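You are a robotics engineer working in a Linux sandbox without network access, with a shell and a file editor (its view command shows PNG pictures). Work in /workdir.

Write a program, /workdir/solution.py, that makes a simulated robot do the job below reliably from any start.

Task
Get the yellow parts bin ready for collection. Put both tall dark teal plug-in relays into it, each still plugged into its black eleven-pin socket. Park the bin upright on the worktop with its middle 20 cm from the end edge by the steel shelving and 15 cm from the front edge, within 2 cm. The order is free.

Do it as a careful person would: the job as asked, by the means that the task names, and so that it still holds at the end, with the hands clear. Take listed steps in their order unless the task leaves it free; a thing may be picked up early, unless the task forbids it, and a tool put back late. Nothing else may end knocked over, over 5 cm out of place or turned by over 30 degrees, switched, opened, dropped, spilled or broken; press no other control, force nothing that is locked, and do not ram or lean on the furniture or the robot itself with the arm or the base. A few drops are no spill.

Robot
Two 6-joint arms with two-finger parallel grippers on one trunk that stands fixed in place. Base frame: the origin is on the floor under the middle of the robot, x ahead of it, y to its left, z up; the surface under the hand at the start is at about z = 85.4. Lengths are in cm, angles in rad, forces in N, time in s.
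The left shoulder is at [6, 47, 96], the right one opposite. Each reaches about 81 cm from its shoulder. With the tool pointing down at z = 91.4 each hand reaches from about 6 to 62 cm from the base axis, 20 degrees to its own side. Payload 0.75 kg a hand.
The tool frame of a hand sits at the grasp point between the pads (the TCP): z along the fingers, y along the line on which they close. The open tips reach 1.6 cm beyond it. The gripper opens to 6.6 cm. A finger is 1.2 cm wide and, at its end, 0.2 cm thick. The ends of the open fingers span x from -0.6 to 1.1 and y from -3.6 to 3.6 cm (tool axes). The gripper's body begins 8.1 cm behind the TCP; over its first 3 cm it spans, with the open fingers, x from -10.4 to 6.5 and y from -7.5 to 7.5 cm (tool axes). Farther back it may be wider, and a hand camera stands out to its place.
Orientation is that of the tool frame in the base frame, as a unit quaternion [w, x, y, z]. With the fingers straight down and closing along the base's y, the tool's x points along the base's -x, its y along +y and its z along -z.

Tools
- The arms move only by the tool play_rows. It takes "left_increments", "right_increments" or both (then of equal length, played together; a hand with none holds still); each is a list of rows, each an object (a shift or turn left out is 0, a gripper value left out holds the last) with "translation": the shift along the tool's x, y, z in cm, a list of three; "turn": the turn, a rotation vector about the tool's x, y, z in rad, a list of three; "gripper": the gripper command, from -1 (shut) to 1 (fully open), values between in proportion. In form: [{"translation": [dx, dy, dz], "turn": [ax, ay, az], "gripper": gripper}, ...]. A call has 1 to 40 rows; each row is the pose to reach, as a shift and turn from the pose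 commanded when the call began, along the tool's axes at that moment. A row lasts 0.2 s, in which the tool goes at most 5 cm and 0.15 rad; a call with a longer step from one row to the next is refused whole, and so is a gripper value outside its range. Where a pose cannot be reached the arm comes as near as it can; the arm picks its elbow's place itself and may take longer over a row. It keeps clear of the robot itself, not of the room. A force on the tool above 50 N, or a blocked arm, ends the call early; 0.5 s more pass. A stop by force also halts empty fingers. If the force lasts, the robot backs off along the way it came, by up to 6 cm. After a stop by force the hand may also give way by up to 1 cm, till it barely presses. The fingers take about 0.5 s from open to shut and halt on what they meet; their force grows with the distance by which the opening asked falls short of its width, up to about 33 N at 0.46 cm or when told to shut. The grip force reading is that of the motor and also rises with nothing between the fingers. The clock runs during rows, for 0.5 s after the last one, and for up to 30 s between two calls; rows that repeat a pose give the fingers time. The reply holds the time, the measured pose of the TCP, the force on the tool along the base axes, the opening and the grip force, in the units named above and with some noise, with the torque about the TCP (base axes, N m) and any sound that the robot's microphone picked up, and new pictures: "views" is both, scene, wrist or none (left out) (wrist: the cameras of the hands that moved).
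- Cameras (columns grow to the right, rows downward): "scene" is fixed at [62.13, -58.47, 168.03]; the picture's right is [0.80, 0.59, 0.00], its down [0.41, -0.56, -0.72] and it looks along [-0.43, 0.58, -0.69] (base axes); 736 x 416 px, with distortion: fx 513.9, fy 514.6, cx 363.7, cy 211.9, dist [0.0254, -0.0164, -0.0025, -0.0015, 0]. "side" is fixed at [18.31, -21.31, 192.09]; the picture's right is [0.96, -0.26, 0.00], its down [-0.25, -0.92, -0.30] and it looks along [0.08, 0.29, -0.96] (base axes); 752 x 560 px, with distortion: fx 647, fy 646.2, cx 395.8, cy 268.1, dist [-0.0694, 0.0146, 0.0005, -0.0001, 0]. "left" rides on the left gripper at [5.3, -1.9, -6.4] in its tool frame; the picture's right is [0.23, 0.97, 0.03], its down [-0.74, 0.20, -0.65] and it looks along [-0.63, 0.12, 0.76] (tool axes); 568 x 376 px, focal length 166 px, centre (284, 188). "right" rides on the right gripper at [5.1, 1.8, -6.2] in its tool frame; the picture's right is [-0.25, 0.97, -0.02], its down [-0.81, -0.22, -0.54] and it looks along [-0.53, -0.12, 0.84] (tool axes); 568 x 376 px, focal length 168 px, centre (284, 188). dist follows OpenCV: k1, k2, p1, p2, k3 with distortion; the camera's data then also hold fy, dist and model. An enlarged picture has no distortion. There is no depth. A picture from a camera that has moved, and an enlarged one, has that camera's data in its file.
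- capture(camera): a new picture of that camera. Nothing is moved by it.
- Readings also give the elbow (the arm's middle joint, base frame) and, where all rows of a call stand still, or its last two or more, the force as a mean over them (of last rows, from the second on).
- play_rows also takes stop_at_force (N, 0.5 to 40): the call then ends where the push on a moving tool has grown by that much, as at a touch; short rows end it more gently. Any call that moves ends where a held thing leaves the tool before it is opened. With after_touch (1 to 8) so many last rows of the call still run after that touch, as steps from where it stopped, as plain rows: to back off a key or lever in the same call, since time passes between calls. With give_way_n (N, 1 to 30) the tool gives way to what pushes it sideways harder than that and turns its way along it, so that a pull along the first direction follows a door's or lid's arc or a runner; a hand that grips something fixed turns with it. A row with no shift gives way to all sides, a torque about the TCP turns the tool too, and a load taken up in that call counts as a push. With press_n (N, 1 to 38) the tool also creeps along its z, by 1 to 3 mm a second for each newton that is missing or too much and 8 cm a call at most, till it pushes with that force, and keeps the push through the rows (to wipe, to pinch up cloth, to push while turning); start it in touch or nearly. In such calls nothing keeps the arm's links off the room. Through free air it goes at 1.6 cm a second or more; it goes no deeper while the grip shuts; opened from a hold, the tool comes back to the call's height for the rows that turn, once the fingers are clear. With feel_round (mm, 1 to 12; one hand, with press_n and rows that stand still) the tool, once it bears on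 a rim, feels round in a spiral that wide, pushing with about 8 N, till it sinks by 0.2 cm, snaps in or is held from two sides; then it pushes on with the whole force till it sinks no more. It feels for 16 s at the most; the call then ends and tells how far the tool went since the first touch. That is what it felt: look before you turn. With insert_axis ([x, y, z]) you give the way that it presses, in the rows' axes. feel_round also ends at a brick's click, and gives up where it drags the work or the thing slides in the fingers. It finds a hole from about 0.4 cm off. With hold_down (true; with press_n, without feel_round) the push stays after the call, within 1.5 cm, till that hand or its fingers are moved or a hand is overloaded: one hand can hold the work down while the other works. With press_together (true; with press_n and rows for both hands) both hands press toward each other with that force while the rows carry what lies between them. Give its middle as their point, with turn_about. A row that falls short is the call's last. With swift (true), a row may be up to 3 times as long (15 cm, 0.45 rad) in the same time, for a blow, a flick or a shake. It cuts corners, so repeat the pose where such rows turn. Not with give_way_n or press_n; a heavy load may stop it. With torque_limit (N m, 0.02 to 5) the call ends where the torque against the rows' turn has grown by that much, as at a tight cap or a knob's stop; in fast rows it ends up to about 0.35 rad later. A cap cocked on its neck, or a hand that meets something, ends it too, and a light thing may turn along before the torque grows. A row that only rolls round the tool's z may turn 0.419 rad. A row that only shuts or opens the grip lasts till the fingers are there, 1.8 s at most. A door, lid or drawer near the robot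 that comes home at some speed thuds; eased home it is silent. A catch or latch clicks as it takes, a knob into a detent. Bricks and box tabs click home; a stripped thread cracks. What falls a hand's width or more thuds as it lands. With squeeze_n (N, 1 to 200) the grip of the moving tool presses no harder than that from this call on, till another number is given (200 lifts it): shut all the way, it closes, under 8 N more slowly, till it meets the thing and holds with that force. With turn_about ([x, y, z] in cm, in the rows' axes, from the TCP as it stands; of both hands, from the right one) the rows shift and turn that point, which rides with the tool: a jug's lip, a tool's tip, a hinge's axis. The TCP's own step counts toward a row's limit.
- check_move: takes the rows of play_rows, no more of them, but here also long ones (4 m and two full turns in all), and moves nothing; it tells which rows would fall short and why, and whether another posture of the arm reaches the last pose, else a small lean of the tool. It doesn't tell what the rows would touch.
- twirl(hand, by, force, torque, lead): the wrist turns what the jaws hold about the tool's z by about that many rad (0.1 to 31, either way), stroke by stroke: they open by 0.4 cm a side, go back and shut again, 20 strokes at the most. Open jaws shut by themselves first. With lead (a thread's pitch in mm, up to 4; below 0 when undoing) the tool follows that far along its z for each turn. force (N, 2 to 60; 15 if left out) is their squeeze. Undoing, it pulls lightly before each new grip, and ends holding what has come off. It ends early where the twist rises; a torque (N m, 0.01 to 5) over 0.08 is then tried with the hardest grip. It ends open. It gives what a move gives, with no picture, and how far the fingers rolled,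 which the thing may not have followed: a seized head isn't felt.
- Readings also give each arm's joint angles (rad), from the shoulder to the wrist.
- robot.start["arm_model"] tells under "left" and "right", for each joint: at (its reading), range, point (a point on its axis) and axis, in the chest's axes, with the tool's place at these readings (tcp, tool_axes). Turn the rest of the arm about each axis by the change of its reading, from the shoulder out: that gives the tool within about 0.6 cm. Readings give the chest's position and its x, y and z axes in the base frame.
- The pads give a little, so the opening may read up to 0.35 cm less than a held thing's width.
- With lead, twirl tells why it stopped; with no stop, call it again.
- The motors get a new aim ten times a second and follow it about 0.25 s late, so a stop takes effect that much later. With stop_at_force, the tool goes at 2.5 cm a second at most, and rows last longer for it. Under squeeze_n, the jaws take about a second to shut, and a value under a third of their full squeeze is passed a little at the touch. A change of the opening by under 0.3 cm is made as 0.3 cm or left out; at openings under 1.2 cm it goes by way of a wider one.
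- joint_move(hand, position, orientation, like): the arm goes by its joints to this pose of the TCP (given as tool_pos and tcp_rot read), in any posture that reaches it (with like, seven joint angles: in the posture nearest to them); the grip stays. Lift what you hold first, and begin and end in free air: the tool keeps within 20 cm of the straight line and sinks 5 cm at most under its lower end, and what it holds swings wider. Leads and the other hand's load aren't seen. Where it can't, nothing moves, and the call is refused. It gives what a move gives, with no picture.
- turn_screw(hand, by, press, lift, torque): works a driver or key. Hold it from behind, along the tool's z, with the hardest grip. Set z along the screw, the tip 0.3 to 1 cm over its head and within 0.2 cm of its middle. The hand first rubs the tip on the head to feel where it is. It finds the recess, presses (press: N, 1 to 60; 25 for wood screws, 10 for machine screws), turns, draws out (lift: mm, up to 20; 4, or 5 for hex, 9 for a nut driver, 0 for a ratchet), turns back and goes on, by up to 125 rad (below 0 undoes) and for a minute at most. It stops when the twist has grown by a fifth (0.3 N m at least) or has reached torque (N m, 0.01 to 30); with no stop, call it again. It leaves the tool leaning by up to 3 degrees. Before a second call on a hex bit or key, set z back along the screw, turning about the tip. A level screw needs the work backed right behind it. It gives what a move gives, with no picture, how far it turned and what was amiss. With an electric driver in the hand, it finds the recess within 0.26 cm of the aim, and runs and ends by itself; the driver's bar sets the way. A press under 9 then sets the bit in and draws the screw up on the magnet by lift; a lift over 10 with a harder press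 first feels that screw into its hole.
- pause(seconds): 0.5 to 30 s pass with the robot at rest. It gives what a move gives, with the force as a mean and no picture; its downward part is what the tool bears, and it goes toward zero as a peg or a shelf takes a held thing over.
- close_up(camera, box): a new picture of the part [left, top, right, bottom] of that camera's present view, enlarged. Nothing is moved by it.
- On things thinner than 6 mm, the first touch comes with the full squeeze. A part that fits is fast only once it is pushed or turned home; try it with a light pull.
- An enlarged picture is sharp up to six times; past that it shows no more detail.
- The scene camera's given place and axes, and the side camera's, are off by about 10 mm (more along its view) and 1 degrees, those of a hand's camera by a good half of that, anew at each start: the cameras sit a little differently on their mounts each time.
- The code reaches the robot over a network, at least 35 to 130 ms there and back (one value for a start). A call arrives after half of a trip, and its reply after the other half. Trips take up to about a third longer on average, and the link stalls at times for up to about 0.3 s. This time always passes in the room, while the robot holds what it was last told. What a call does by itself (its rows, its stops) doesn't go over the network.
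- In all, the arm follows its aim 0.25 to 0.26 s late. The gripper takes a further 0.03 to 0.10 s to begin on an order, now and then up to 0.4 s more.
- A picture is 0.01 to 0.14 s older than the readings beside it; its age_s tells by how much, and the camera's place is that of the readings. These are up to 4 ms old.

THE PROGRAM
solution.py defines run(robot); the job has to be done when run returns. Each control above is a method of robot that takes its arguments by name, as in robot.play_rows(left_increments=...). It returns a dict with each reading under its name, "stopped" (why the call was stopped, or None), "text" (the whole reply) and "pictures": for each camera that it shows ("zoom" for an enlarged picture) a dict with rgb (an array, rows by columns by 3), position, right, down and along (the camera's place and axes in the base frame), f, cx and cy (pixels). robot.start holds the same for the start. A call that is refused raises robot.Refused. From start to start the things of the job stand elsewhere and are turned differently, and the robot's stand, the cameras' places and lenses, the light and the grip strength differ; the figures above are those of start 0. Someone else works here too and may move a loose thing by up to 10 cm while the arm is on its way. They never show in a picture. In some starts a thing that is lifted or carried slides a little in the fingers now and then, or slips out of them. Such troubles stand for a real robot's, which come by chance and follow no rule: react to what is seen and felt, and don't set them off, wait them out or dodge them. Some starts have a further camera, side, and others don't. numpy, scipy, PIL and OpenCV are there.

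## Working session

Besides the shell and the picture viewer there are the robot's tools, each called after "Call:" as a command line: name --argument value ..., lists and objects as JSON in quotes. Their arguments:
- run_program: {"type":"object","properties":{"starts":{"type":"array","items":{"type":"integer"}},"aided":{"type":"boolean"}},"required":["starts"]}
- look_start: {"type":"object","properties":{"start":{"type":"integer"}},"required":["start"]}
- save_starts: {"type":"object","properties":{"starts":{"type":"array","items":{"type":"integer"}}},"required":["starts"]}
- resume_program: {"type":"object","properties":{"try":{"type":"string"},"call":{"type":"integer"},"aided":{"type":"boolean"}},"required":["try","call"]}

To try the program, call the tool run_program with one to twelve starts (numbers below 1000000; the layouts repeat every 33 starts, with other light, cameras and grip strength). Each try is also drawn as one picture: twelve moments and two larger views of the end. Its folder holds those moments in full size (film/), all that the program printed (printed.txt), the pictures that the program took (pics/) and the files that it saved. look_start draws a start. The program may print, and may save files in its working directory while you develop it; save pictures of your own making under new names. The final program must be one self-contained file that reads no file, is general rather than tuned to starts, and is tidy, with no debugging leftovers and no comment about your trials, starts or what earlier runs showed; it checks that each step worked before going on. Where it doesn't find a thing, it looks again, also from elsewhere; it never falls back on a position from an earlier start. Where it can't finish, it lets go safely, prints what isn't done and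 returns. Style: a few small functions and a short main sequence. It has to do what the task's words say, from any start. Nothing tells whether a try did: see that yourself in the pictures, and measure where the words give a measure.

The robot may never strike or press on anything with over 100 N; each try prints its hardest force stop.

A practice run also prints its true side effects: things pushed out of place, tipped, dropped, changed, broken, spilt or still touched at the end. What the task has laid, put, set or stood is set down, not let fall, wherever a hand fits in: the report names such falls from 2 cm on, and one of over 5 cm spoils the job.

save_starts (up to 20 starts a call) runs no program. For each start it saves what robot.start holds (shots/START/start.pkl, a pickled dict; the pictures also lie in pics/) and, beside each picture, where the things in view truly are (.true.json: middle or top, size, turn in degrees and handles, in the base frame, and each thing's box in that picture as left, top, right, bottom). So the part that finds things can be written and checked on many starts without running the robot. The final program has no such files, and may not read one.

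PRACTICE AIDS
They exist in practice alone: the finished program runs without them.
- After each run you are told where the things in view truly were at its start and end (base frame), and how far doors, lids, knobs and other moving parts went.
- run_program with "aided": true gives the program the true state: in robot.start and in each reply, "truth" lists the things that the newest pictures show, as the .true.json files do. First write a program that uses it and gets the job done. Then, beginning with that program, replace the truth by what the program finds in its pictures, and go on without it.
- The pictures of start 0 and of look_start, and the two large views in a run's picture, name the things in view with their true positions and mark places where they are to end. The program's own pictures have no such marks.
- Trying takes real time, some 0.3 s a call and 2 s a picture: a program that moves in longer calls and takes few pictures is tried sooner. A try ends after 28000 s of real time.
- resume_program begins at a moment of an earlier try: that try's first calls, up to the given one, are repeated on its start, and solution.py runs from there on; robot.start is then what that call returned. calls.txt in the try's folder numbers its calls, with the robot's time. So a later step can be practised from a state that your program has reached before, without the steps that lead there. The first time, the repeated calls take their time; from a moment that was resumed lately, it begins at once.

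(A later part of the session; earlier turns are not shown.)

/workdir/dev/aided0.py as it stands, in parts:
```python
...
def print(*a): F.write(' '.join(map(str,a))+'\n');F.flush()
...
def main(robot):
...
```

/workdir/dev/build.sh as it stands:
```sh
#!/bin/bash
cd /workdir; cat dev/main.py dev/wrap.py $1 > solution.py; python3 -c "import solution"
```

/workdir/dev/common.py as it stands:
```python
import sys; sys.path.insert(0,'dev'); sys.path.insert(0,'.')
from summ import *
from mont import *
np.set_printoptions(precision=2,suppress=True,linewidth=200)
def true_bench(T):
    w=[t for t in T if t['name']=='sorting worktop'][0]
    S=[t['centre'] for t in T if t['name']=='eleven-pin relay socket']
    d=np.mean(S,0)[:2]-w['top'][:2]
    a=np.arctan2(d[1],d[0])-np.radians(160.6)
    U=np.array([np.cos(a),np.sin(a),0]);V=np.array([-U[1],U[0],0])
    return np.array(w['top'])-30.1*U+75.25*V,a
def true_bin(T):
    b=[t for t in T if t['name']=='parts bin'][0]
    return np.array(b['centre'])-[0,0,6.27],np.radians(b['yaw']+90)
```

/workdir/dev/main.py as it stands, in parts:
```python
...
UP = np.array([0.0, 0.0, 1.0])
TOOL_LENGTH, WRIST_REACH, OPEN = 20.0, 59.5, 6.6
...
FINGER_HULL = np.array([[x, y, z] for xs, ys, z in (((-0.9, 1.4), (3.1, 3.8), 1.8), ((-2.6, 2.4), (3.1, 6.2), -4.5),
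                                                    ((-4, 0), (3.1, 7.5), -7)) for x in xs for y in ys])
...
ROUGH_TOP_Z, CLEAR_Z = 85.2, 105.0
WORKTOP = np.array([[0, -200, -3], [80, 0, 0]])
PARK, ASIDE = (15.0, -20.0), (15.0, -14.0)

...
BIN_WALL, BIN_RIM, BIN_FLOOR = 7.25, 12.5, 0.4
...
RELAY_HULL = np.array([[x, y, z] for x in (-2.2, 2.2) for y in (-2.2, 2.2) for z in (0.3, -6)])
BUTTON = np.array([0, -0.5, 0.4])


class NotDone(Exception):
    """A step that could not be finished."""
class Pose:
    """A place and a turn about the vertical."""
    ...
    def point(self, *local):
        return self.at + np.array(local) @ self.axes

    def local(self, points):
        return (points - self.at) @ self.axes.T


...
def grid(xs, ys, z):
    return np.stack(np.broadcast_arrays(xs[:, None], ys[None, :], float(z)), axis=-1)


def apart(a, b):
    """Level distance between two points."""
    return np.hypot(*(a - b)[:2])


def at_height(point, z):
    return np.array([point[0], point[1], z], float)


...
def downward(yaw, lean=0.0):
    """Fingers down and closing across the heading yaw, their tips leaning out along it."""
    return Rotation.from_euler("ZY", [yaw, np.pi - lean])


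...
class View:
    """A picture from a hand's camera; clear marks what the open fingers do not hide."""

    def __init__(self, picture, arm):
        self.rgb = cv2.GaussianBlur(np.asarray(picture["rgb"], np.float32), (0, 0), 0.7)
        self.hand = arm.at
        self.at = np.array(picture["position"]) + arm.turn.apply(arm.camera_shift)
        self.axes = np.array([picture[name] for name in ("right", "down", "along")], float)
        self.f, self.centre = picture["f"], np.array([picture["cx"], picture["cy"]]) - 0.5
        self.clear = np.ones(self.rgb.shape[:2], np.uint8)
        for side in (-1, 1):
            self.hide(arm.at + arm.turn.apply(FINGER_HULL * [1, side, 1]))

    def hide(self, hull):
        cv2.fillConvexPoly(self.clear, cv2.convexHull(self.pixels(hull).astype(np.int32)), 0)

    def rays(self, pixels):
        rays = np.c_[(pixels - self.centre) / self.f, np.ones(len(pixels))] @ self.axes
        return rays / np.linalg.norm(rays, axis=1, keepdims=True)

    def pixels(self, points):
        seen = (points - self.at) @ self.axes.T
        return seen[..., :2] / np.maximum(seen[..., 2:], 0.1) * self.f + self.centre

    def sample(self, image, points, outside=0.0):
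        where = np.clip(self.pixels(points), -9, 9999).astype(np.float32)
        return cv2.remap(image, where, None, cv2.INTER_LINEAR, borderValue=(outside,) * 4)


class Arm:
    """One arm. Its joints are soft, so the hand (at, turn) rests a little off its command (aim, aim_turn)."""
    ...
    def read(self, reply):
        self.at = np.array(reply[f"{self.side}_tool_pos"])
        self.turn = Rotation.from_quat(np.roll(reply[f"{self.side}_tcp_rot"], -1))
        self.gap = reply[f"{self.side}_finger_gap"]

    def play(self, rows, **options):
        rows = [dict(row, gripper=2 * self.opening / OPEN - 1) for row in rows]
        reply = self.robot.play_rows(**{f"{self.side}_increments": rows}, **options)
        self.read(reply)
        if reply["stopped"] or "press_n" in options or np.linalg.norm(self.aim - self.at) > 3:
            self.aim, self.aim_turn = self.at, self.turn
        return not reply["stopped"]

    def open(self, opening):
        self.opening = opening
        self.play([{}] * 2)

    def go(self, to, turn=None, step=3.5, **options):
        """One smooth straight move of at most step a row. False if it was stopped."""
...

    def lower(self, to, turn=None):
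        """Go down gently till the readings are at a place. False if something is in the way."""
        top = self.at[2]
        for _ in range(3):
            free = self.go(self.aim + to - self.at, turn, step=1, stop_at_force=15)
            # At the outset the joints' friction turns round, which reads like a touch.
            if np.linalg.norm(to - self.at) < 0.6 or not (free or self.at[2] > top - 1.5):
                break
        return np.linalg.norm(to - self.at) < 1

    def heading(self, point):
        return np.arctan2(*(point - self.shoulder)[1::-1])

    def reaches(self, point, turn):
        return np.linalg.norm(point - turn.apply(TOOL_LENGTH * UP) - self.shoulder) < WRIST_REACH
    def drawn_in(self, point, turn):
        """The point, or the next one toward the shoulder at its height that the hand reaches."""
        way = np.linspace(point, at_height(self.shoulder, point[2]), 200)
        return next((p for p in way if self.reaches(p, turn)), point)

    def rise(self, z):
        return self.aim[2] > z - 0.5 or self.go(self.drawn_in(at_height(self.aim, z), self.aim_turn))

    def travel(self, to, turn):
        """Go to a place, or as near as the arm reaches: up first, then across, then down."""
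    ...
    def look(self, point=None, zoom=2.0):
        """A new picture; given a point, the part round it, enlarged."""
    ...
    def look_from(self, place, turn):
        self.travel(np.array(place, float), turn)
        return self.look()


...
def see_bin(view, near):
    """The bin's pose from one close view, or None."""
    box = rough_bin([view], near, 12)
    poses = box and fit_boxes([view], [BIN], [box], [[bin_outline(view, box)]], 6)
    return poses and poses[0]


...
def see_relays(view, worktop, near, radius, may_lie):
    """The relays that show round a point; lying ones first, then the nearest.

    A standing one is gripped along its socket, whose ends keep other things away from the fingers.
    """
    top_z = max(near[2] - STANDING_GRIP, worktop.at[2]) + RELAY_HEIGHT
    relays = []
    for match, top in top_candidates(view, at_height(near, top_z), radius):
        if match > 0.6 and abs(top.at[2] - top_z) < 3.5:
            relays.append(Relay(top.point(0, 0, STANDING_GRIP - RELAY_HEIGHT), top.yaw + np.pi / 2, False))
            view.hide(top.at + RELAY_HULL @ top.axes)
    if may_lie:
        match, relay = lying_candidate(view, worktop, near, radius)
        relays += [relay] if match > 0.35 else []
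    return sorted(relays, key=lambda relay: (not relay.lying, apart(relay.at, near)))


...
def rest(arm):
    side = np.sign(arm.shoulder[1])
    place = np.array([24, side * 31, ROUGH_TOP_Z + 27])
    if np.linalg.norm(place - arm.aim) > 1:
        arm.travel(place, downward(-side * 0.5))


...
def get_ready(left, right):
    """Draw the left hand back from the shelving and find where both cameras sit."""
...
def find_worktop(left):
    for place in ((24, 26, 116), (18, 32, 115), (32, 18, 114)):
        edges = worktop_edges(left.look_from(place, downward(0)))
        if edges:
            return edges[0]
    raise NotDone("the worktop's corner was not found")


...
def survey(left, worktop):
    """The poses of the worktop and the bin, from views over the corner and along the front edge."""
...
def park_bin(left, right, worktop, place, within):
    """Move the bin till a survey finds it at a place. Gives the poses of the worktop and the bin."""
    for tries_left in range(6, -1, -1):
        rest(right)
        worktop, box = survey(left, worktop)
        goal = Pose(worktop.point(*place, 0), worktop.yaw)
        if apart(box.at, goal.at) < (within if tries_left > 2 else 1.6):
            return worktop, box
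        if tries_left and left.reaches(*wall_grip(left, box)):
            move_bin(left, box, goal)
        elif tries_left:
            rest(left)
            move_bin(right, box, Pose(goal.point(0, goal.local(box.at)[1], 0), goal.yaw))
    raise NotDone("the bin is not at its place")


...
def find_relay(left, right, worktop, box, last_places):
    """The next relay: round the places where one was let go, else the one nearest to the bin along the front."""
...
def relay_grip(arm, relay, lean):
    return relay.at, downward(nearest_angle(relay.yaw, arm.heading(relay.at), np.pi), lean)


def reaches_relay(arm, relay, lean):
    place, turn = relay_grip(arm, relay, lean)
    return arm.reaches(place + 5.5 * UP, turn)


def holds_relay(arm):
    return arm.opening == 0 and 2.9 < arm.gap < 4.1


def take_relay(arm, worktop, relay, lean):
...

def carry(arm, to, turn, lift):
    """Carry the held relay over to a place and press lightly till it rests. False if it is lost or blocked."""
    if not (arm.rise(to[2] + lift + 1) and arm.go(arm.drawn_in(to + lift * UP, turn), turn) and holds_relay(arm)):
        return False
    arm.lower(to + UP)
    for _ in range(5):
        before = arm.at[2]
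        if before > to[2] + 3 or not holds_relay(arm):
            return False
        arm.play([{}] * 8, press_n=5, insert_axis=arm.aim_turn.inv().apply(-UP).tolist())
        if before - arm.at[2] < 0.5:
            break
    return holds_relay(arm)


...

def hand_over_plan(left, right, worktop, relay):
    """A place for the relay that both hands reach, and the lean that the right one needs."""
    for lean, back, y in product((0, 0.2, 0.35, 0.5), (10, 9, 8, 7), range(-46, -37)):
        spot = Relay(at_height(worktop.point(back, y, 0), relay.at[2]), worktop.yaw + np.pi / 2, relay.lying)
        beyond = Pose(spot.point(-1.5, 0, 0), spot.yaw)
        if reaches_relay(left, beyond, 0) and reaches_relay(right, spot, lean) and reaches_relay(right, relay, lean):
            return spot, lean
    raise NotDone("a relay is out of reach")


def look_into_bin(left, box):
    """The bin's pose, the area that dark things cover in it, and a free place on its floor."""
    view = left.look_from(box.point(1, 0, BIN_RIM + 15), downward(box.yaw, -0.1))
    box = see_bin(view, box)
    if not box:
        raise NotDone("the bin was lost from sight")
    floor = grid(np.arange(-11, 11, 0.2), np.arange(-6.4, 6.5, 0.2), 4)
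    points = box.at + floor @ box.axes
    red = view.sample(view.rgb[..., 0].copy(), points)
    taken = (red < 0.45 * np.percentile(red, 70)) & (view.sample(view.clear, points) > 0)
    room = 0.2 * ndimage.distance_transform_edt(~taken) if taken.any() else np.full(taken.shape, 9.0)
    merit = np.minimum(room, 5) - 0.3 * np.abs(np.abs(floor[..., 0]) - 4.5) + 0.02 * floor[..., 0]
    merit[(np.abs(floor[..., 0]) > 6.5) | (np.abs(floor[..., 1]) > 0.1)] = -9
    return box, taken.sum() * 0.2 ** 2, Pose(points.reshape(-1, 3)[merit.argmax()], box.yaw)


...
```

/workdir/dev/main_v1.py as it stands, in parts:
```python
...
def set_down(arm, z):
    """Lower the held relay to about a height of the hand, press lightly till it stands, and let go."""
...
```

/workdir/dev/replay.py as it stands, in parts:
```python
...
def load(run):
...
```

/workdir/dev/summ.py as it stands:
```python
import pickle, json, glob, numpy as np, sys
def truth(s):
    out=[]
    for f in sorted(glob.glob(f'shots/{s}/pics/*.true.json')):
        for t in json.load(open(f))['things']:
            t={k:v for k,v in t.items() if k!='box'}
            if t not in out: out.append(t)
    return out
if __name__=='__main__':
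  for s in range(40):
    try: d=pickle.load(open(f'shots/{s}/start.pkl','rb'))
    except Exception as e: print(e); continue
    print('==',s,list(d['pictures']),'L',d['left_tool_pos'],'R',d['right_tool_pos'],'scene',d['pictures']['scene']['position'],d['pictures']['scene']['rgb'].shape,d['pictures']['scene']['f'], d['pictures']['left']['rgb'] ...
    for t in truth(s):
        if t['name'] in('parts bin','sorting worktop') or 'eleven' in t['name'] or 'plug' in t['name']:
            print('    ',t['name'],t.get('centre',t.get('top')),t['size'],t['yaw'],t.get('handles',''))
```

View /workdir/m.png

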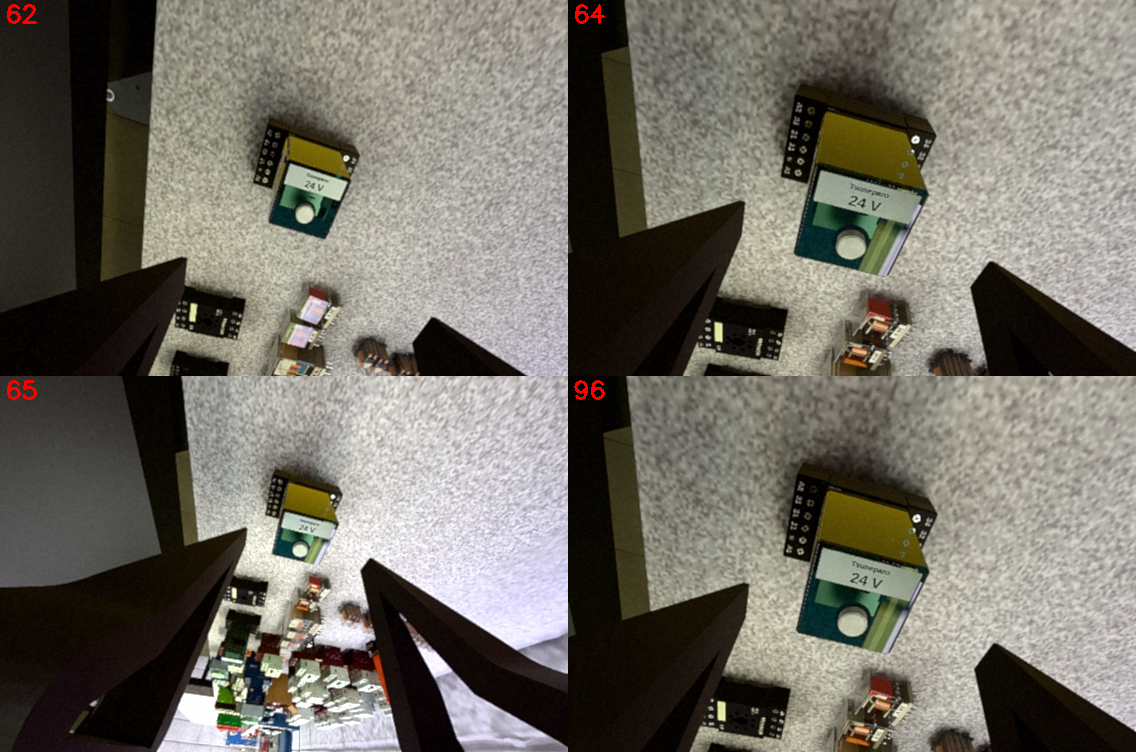

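```bash
cd /workdir && cat > dev/stiff.py <<'E'

def _run(robot):
    left, right = Arm(robot, "left"), Arm(robot, "right")
    get_ready(left, right); rest(right)
    for arm, p, lean in ((left, (37.9, -3+5, 97.5), 0), (right, (36, -6, 97.5), 0.2)):
        p = np.array(p); p[:2] = (36, 0) if arm is left else (34, -4)
        arm.travel(p + 7 * UP, downward(np.pi / 2 * (-1 if arm is left else 1), lean))
        arm.travel(p, arm.aim_turn)
        for i in range(13):
            aim = arm.aim - UP
            rows = [{"translation": arm.aim_turn.inv().apply(-UP * t).tolist()} for t in (0.5, 1)]
            r = robot.play_rows(**{arm.side + "_increments": rows}); arm.read(r); arm.aim = aim
            print(arm.side, round(aim[2], 2), (arm.at - aim).round(2), r[arm.side + "_contact_force"], r["stopped"])
            if arm.at[2] - aim[2] > 2.5 or r["stopped"]: break
        arm.rise(105); rest(arm)
E
dev/build.sh dev/stiff.py; python3 - <<'E'
import sys,json,glob
sys.path.insert(0,'/workdir/dev')
from common import *
import pickle
for s in range(33):
    T=[]
    for f in glob.glob(f'/workdir/shots/{s}/pics/*.true.json'):
        d=json.load(open(f)); d=d if isinstance(d,list) else d.get('things',d)
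        T+=d
    try:
        c,a=true_bench(T); b,by=true_bin(T)
        U=np.array([np.cos(a),np.sin(a),0]);V=np.array([-U[1],U[0],0])
        print(s,c.round(1),round(np.degrees(a)),'bin',b.round(1),round((b-c)@U,1),round((b-c)@V,1),round(np.degrees(by-a)))
    except Exception as e: print(s,e)
E
```

```text
0 [21.3 47.5 85.4] 3 bin [35.7  9.4 85.4] 12.3 -38.8 0
1 [23.7 48.6 84.6] -2 bin [35.7 11.1 84.6] 13.4 -37.0 0
2 [34.1 41.4 85.9] -6 bin [39.6  9.4 85.9] 8.7 -31.3 0
3 [29.3 47.  84.6] -5 bin [43.8 10.9 84.5] 17.5 -34.8 0
4 [21.  44.7 85.9] 1 bin [52.7  0.1 85.9] 30.6 -45.4 0
5 [30.  45.6 85.1] -4 bin [55.4 -0.6 85.1] 28.5 -44.4 0
6 [31.1 41.9 84.1] -5 bin [42.2  8.2 84. ] 13.8 -32.7 0
7 [19.5 42.3 85.5] 4 bin [40.2  7.2 85.5] 18.4 -36.3 0
8 [24.2 36.9 85.7] -2 bin [42.1  0.5 85.7] 19.3 -35.7 0
9 [22.9 46.7 84.7] 6 bin [45.8 13.8 84.7] 19.2 -35.1 0
10 [26.3 47.9 84.5] -2 bin [40.9 12.2 84.4] 15.8 -35.2 0
11 [27.2 47.3 85.2] -3 bin [42.1  1.  85.1] 17.6 -45.3 0
12 [20.8 41.6 85.5] 3 bin [48.3  0.1 85.5] 25.1 -43.0 0
13 [20.5 39.8 84.4] 4 bin [53.9 -3.6 84.4] 30.6 -45.3 0
14 [24.  45.4 84.2] 5 bin [42.5  9.7 84.2] 15.4 -37.1 0
15 [22.  40.8 84.3] 5 bin [40.9  9.1 84.2] 16.3 -33.1 0
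16 [24.4 42.5 84.5] -2 bin [39.8  6.2 84.4] 17.0 -35.6 0
17 [20.6 42.9 84.9] 3 bin [31.3  8.  84.8] 8.8 -35.5 0
18 [20.9 39.9 86. ] 0 bin [45.6 -4.7 85.9] 24.9 -44.5 0
19 [25.  49.1 85.2] 5 bin [41.1 11.6 85.2] 12.6 -38.8 0
20 [20.2 47.  84.6] 4 bin [35.1 18.4 84.6] 13.0 -29.5 0
21 [30.4 43.9 85.3] 1 bin [47.7  5.4 85.3] 16.5 -38.9 0
22 [33.3 43.8 85.1] -4 bin [49.3  0.  85. ] 18.8 -42.6 0
23 [27.8 47.8 85.6] -3 bin [42.  15.7 85.6] 15.7 -31.4 0
24 [23.6 43.7 84.4] -1 bin [40.3 14.4 84.3] 17.0 -29.1 0
25 [30.2 46.4 85.7] -4 bin [46.2  7.5 85.6] 18.9 -37.6 0
26 [27.9 49.2 85.6] -4 bin [43.6 11.4 85.6] 18.3 -36.6 0
27 [35.1 41.6 85.9] -6 bin [48.2  6.8 85.9] 16.6 -33.3 0
28 [32.4 52.  84.4] -4 bin [43.3 18.9 84.3] 13.5 -32.1 -1
29 [28.  47.7 85.9] -3 bin [44.4  6.9 85.8] 18.5 -39.9 0
30 [23.7 43.1 85.2] -2 bin [41.3  6.5 85.2] 19.2 -35.8 0
31 [19.4 36.8 85.7] 4 bin [39.   3.2 85.7] 17.1 -35.0 0
32 [19.4 45.7 84.6] 5 bin [38.2  5.1 84.6] 15.3 -42.0 0
```

Call:
run_program --starts '[20]' --aided true

```text
start 20: the program ran to its end; ended at 61 s after 44 calls; force stops 0; side effects: none; picture: runs/010_start20/film.png
truly, at the start (base frame, cm): eleven-pin relay socket middle [32.1, -17.7, 85.8], turned -87.0 degrees; parts bin middle [35.1, 18.4, 90.9], turned -86.0 degrees; eleven-pin relay socket middle [32.3, -21.8, 85.8], turned -87.0 degrees; sorting worktop top [55.1, -26.2, 84.6], turned -86.0 degrees; 0.1-30 s delay dial middle [39.3, -38.3, 97.2], turned to 0.0 degrees (shut -135.0, open 135.0); timer release catch middle [37.3, -38.6, 93.7], turned to -0.0 degrees (shut 0.0, open 16.0); pneumatic timer middle [39.3, -38.3, 94.3], turned -82.0 degrees; 10-180 s delay dial middle [30.1, -40.5, 89.9], turned to -0.0 degrees (shut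 -135.0, open 135.0); front carton flap middle [44.5, -51.7, 92.7], turned to 128.0 degrees (shut 0.0, open 128.0); label flap middle [38.4, -56.2, 90.7], turned to -0.0 degrees (shut 0.0, open 100.0); contact block plunger middle [31.1, -55.3, 88.3], slid to -0.0 (shut 0.0, open 0.3); auxiliary contact block middle [31.3, -47.4, 86.5], turned -86.0 degrees; pneumatic timer middle [30.1, -40.5, 87.1], turned -88.0 degrees; auxiliary contact block middle [31.3, -54.0, 86.5], turned -99.0 degrees; timer release catch middle [28.0, -40.5, 86.5], turned to -0.0 degrees (shut 0.0, open 16.0); safety transformer middle [39.9, -48.4, 87.7], turned -88.0 degrees
truly, at the end (base frame, cm): eleven-pin relay socket middle [32.1, -17.7, 85.8], turned -87.0 degrees; parts bin middle [35.1, 18.4, 90.9], turned -86.0 degrees; eleven-pin relay socket middle [32.3, -21.8, 85.8], turned -87.0 degrees; sorting worktop top [55.1, -26.2, 84.6], turned -86.0 degrees; relay test button middle [32.3, -22.3, 92.9], slid to -0.0 (shut 0.0, open 0.2); 0.1-30 s delay dial middle [39.3, -38.3, 97.2], turned to 0.0 degrees (shut -135.0, open 135.0); timer release catch middle [37.3, -38.6, 93.7], turned to -0.0 degrees (shut 0.0, open 16.0); relay test button middle [32.1, -18.2, 92.9], slid to -0.0 (shut 0.0, open 0.2); pneumatic timer middle [39.3, -38.3, 94.3], turned -82.0 degrees; 10-180 s delay dial middle [30.1, -40.5, 89.9], turned to -0.0 degrees (shut -135.0, open 135.0); teal plug-in relay middle [32.3, -21.8, 89.2], turned -87.0 degrees; overload relay middle [32.5, -29.1, 87.9], turned -86.0 degrees; teal plug-in relay middle [32.1, -17.7, 89.2], turned -87.0 degrees; pneumatic timer middle [30.1, -40.5, 87.1], turned -88.0 degrees; timer release catch middle [28.0, -40.5, 86.5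], turned to -0.0 degrees (shut 0.0, open 16.0); overload relay middle [39.7, -27.9, 87.9], turned -83.0 degrees
truly, parts that move: 0.1-30 s delay dial turns from -135 (shut) to 135 (open) degrees: 0 at the start, 0 to 0 on the way, 0 at the end; timer release catch turns from 0 (shut) to 16 (open) degrees: -0 at the start, -0 to -0 on the way, -0 at the end; 10-180 s delay dial turns from -135 (shut) to 135 (open) degrees: -0 at the start, -0 to -0 on the way, -0 at the end; front carton flap turns from 0 (shut) to 128 (open) degrees: 128 at the start, 128 to 128 on the way, 128 at the end; label flap turns from 0 (shut) to 100 (open) degrees: -0 at the start, -0 to -0 on the way, -0 at the end; contact block plunger slides from 0 (shut) to 3 (open) mm: -0 at the start, -0 to -0 on the way, -0 at the end; timer release catch turns from 0 (shut) to 16 (open) degrees: -0 at the start, -0 to -0 on the way, -0 at the end; relay test button slides from 0 (shut) to 2 (open) mm: -0 at the start, -0 to -0 on the way, -0 at the end
left 96.5 [ 0.07 -0.03  0.33] [6.0, -8.1, 7.0] None
left 95.5 [ 0.07 -0.04 -0.05] [8.6, -12.9, 6.0] None
left 94.5 [ 0.06 -0.01 -0.37] [11.0, -16.2, 6.3] None
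left 93.5 [-0.01  0.06 -0.71] [12.5, -19.5, 4.5] None
left 92.5 [ 0.04 -0.01 -0.49] [11.4, -18.1, 4.6] None
left 91.5 [ 0.06 -0.05 -0.32] [9.7, -14.8, 4.5] None
left 90.5 [ 0.11 -0.12  0.07] [6.5, -12.1, 5.3] None
left 89.5 [ 0.09 -0.1   0.21] [5.8, -8.8, 6.0] None
left 88.5 [ 0.13 -0.14  0.53] [4.6, -6.2, 4.8] None
left 87.5 [ 0.11 -0.13  0.67] [3.1, -5.3, 6.2] None
left 86.5 [ 0.1  -0.09  0.59] [-1.1, 0.6, 4.7] None
left 85.5 [ 0.14 -0.17  0.91] [9.8, -15.1, 14.0] None
left 84.5 [ 0.15 -0.2   1.91] [7.0, -9.0, 22.6] None
right 96.5 [0.14 0.02 0.18] [1.4, 2.9, 6.6] None
right 95.5 [ 0.11 -0.01  0.17] [2.2, 3.8, 6.0] None
right 94.5 [0.1  0.03 0.16] [2.4, 2.2, 6.6] None
right 93.5 [ 0.12 -0.02  0.15] [1.6, 4.1, 6.4] None
right 92.5 [ 0.1  -0.03  0.18] [1.8, 2.9, 6.6] None
right 91.5 [ 0.1  -0.04  0.17] [2.2, 4.4, 7.2] None
right 90.5 [0.15 0.02 0.21] [2.4, 3.0, 7.0] None
right 89.5 [ 0.13 -0.01  0.18] [1.9, 3.3, 6.6] None
right 88.5 [ 0.1  -0.04  0.28] [2.2, 2.8, 5.4] None
right 87.5 [ 0.08 -0.05  0.09] [2.7, 3.1, 6.0] None
right 86.5 [0.11 0.   0.2 ] [2.3, 3.3, 5.9] None
right 85.5 [0.18 0.03 0.88] [2.1, 3.7, 17.9] None
right 84.5 [0.23 0.06 1.86] [-3.0, -3.2, 27.4] None
```

```bash
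cd /workdir && cp dev/main.py dev/main_v2.py && python3 - <<'E'
s=open('dev/main.py').read()
def rep(a,b):
    global s
    assert s.count(a)==1,(s.count(a),a)
    s=s.replace(a,b)
rep('''BUTTON = np.array([0, -0.5, 0.4])
''','''LOAD_HULL = np.array([[x, y, z] for x in (-3, 3) for y in (-3.8, 3.8) for z in (-2, 7)])
BUTTON = np.array([0, -0.5, 0.4])
''')
rep('''clear marks what the open fingers do not hide''','''clear marks what the fingers and their load do not hide''')
rep('''            self.hide(arm.at + arm.turn.apply(FINGER_HULL * [1, side, 1]))
''','''            self.hide(arm.at + arm.turn.apply((FINGER_HULL - [0, (OPEN - arm.gap) / 2, 0]) * [1, side, 1]))
        if arm.opening == 0:
            self.hide(arm.at + arm.turn.apply(LOAD_HULL))
''')
a=s.index('    def lower('); b=s.index('    def heading(')
s=s[:a]+'''    def lower(self, to, turn=None):
        """Go down in short steps till the readings are at a place. False if something is in the way.

        The joints' friction hides a light touch in the force, so it is told by the hand staying behind.
        """
        for _ in range(20):
            before, rest_of_way = self.at, np.linalg.norm(to - self.at)
            if rest_of_way > 0.3:
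                self.go(self.aim + (to - self.at) * min(1, 1.5 / rest_of_way), turn, step=1.5)
            if np.linalg.norm(self.at - before) < 0.6:
                break
        return np.linalg.norm(to - self.at) < 1

'''+s[b:]
rep('''        if match > 0.6 and abs(top.at[2] - top_z) < 3.5:''','''        if match > (0.45 if apart(top.at, near) < 1.2 else 0.6) and abs(top.at[2] - top_z) < 3.5:''')
rep('''PARK, ASIDE = (15.0, -20.0), (15.0, -14.0)''','''PARK, ASIDE = (15.0, -20.0, 0.0), (15.0, -12.0, 0.0)''')
rep('''Pose(worktop.point(*place, 0), worktop.yaw)''','''Pose(worktop.point(*place), worktop.yaw)''')
a=s.index('def carry('); b=s.index('def hand_over_plan(')
s=s[:a]+'''def set_down(arm):
    """Press the held thing down lightly till it rests."""
    for _ in range(10):
        before = arm.at[2]
        arm.play([{}] * 8, press_n=5, insert_axis=arm.aim_turn.inv().apply(-UP).tolist())
        if before - arm.at[2] < 0.5 or not holds_relay(arm):
            return


def let_go(arm):
    """Open the fingers no wider than needed and draw them out upward."""
    arm.open(min(OPEN, max(5, arm.gap + 1)))
    arm.rise(min(arm.at[2] + 6, CLEAR_Z))
    arm.rise(CLEAR_Z)
    arm.open(OPEN)


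def carry(arm, to, turn, lift, box=None):
    """Carry the held relay to a place, which moves with the bin if one is given. False if it is lost or blocked."""
    for _ in range(3):
        if not (arm.rise(to[2] + lift) and arm.go(arm.drawn_in(to + lift * UP, turn), turn) and holds_relay(arm)):
            return False
        seen = box and see_bin(arm.look(), box)
        if not seen or apart(seen.at, box.at) < 2:
            break
        to, box = at_height(seen.point(*box.local(to)), to[2]), seen
    arm.lower(to + UP)
    if arm.at[2] > to[2] + 3 or not holds_relay(arm):
        return False
    set_down(arm)
    return holds_relay(arm)


def move_relay(arm, worktop, relay, target, lean, lift, box=None):
    """Set a relay down at a target, or back where it was if the way is blocked. False if it did not get there."""
    done = False
    if take_relay(arm, worktop, relay, lean):
        start, turn = arm.at, arm.aim_turn
        done = carry(arm, at_height(target.at, start[2] + BIN_FLOOR), relay_grip(arm, target, lean)[1], lift, box)
        if not done and holds_relay(arm):
            carry(arm, start, turn, lift)
    let_go(arm)
    return done


'''+s[b:]
rep('''arm.rise(to[2] + lift) and''','''arm.rise(to[2] + lift + 1) and''')
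a=s.index('def look_into_bin(')
s=s[:a]+'''def view_into_bin(left, worktop, box):
    """A view down into the bin, and its pose."""
    for _ in range(4):
        view = left.look_from(box.point(1, 0, BIN_RIM + 15), downward(box.yaw, -0.1))
        seen = see_bin(view, box)
        if seen and apart(seen.at, box.at) < 3:
            return view, seen
        box = seen or survey(left, worktop)[1]
    raise NotDone("the bin was lost from sight")


def look_into_bin(left, worktop, box):
    """The bin's pose, the area that dark things cover in it, and a free place on its floor."""
    view, box = view_into_bin(left, worktop, box)
    floor = grid(np.arange(-11, 11, 0.2), np.arange(-6.4, 6.5, 0.2), 4)
    points = box.at + floor @ box.axes
    red = view.sample(view.rgb[..., 0].copy(), points)
    taken = (red < 0.45 * np.percentile(red, 70)) & (view.sample(view.clear, points) > 0)
    room = 0.2 * ndimage.distance_transform_edt(~taken) if taken.any() else np.full(taken.shape, 9.0)
    merit = np.minimum(room, 5) - 0.3 * np.abs(np.abs(floor[..., 0]) - 4.5) + 0.02 * floor[..., 0]
    merit[(np.abs(floor[..., 0]) > 6.5) | (np.abs(floor[..., 1]) > 0.1)] = -9
    return box, taken.sum() * 0.2 ** 2, Pose(points.reshape(-1, 3)[merit.argmax()], box.yaw)


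def load_relay(left, right, worktop, box):
    """Get one more relay into the bin. Gives the bin's pose."""
    box, covered, place = look_into_bin(left, worktop, box)
    relay, last_places = None, []
    for _ in range(10):
        relay = relay or find_relay(left, right, worktop, box, last_places[-2:])
        if not reaches_relay(left, relay, 0):
            rest(left)
            spot, lean = hand_over_plan(left, right, worktop, relay)
            relay = spot if move_relay(right, worktop, relay, spot, lean, 3.8) else None
            last_places.append(right.at)
            continue
        stand = ASIDE if worktop.local(relay.at)[1] > PARK[1] - BIN_WALL - 9 else PARK
        if apart(box.at, worktop.point(*stand)) > 3.5:
            box, _, place = look_into_bin(left, *park_bin(left, right, worktop, stand, 1.2))
        rest(right)
        move_relay(left, worktop, relay, place, 0, BIN_RIM + 2.5, box)
        relay, last_places = None, last_places + [left.at]
        box, now_covered, place = look_into_bin(left, worktop, box)
        if now_covered > covered + 7:
            return box
    raise NotDone("a relay is not in the bin")


def run(robot):
    left, right = Arm(robot, "left"), Arm(robot, "right")
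    try:
        get_ready(left, right)
        worktop, box = park_bin(left, right, find_worktop(left), PARK, 0.9)
        box = load_relay(left, right, worktop, box)
        load_relay(left, right, worktop, box)
        park_bin(left, right, worktop, PARK, 1.2)
    except (NotDone, robot.Refused) as problem:
        print(f"Not done: {problem}.")
        for arm in (left, right):
            if arm.opening == 0:
                set_down(arm)
                let_go(arm)
'''
open('dev/main.py','w').write(s)
E
dev/build.sh
```

```text
(no output)
```

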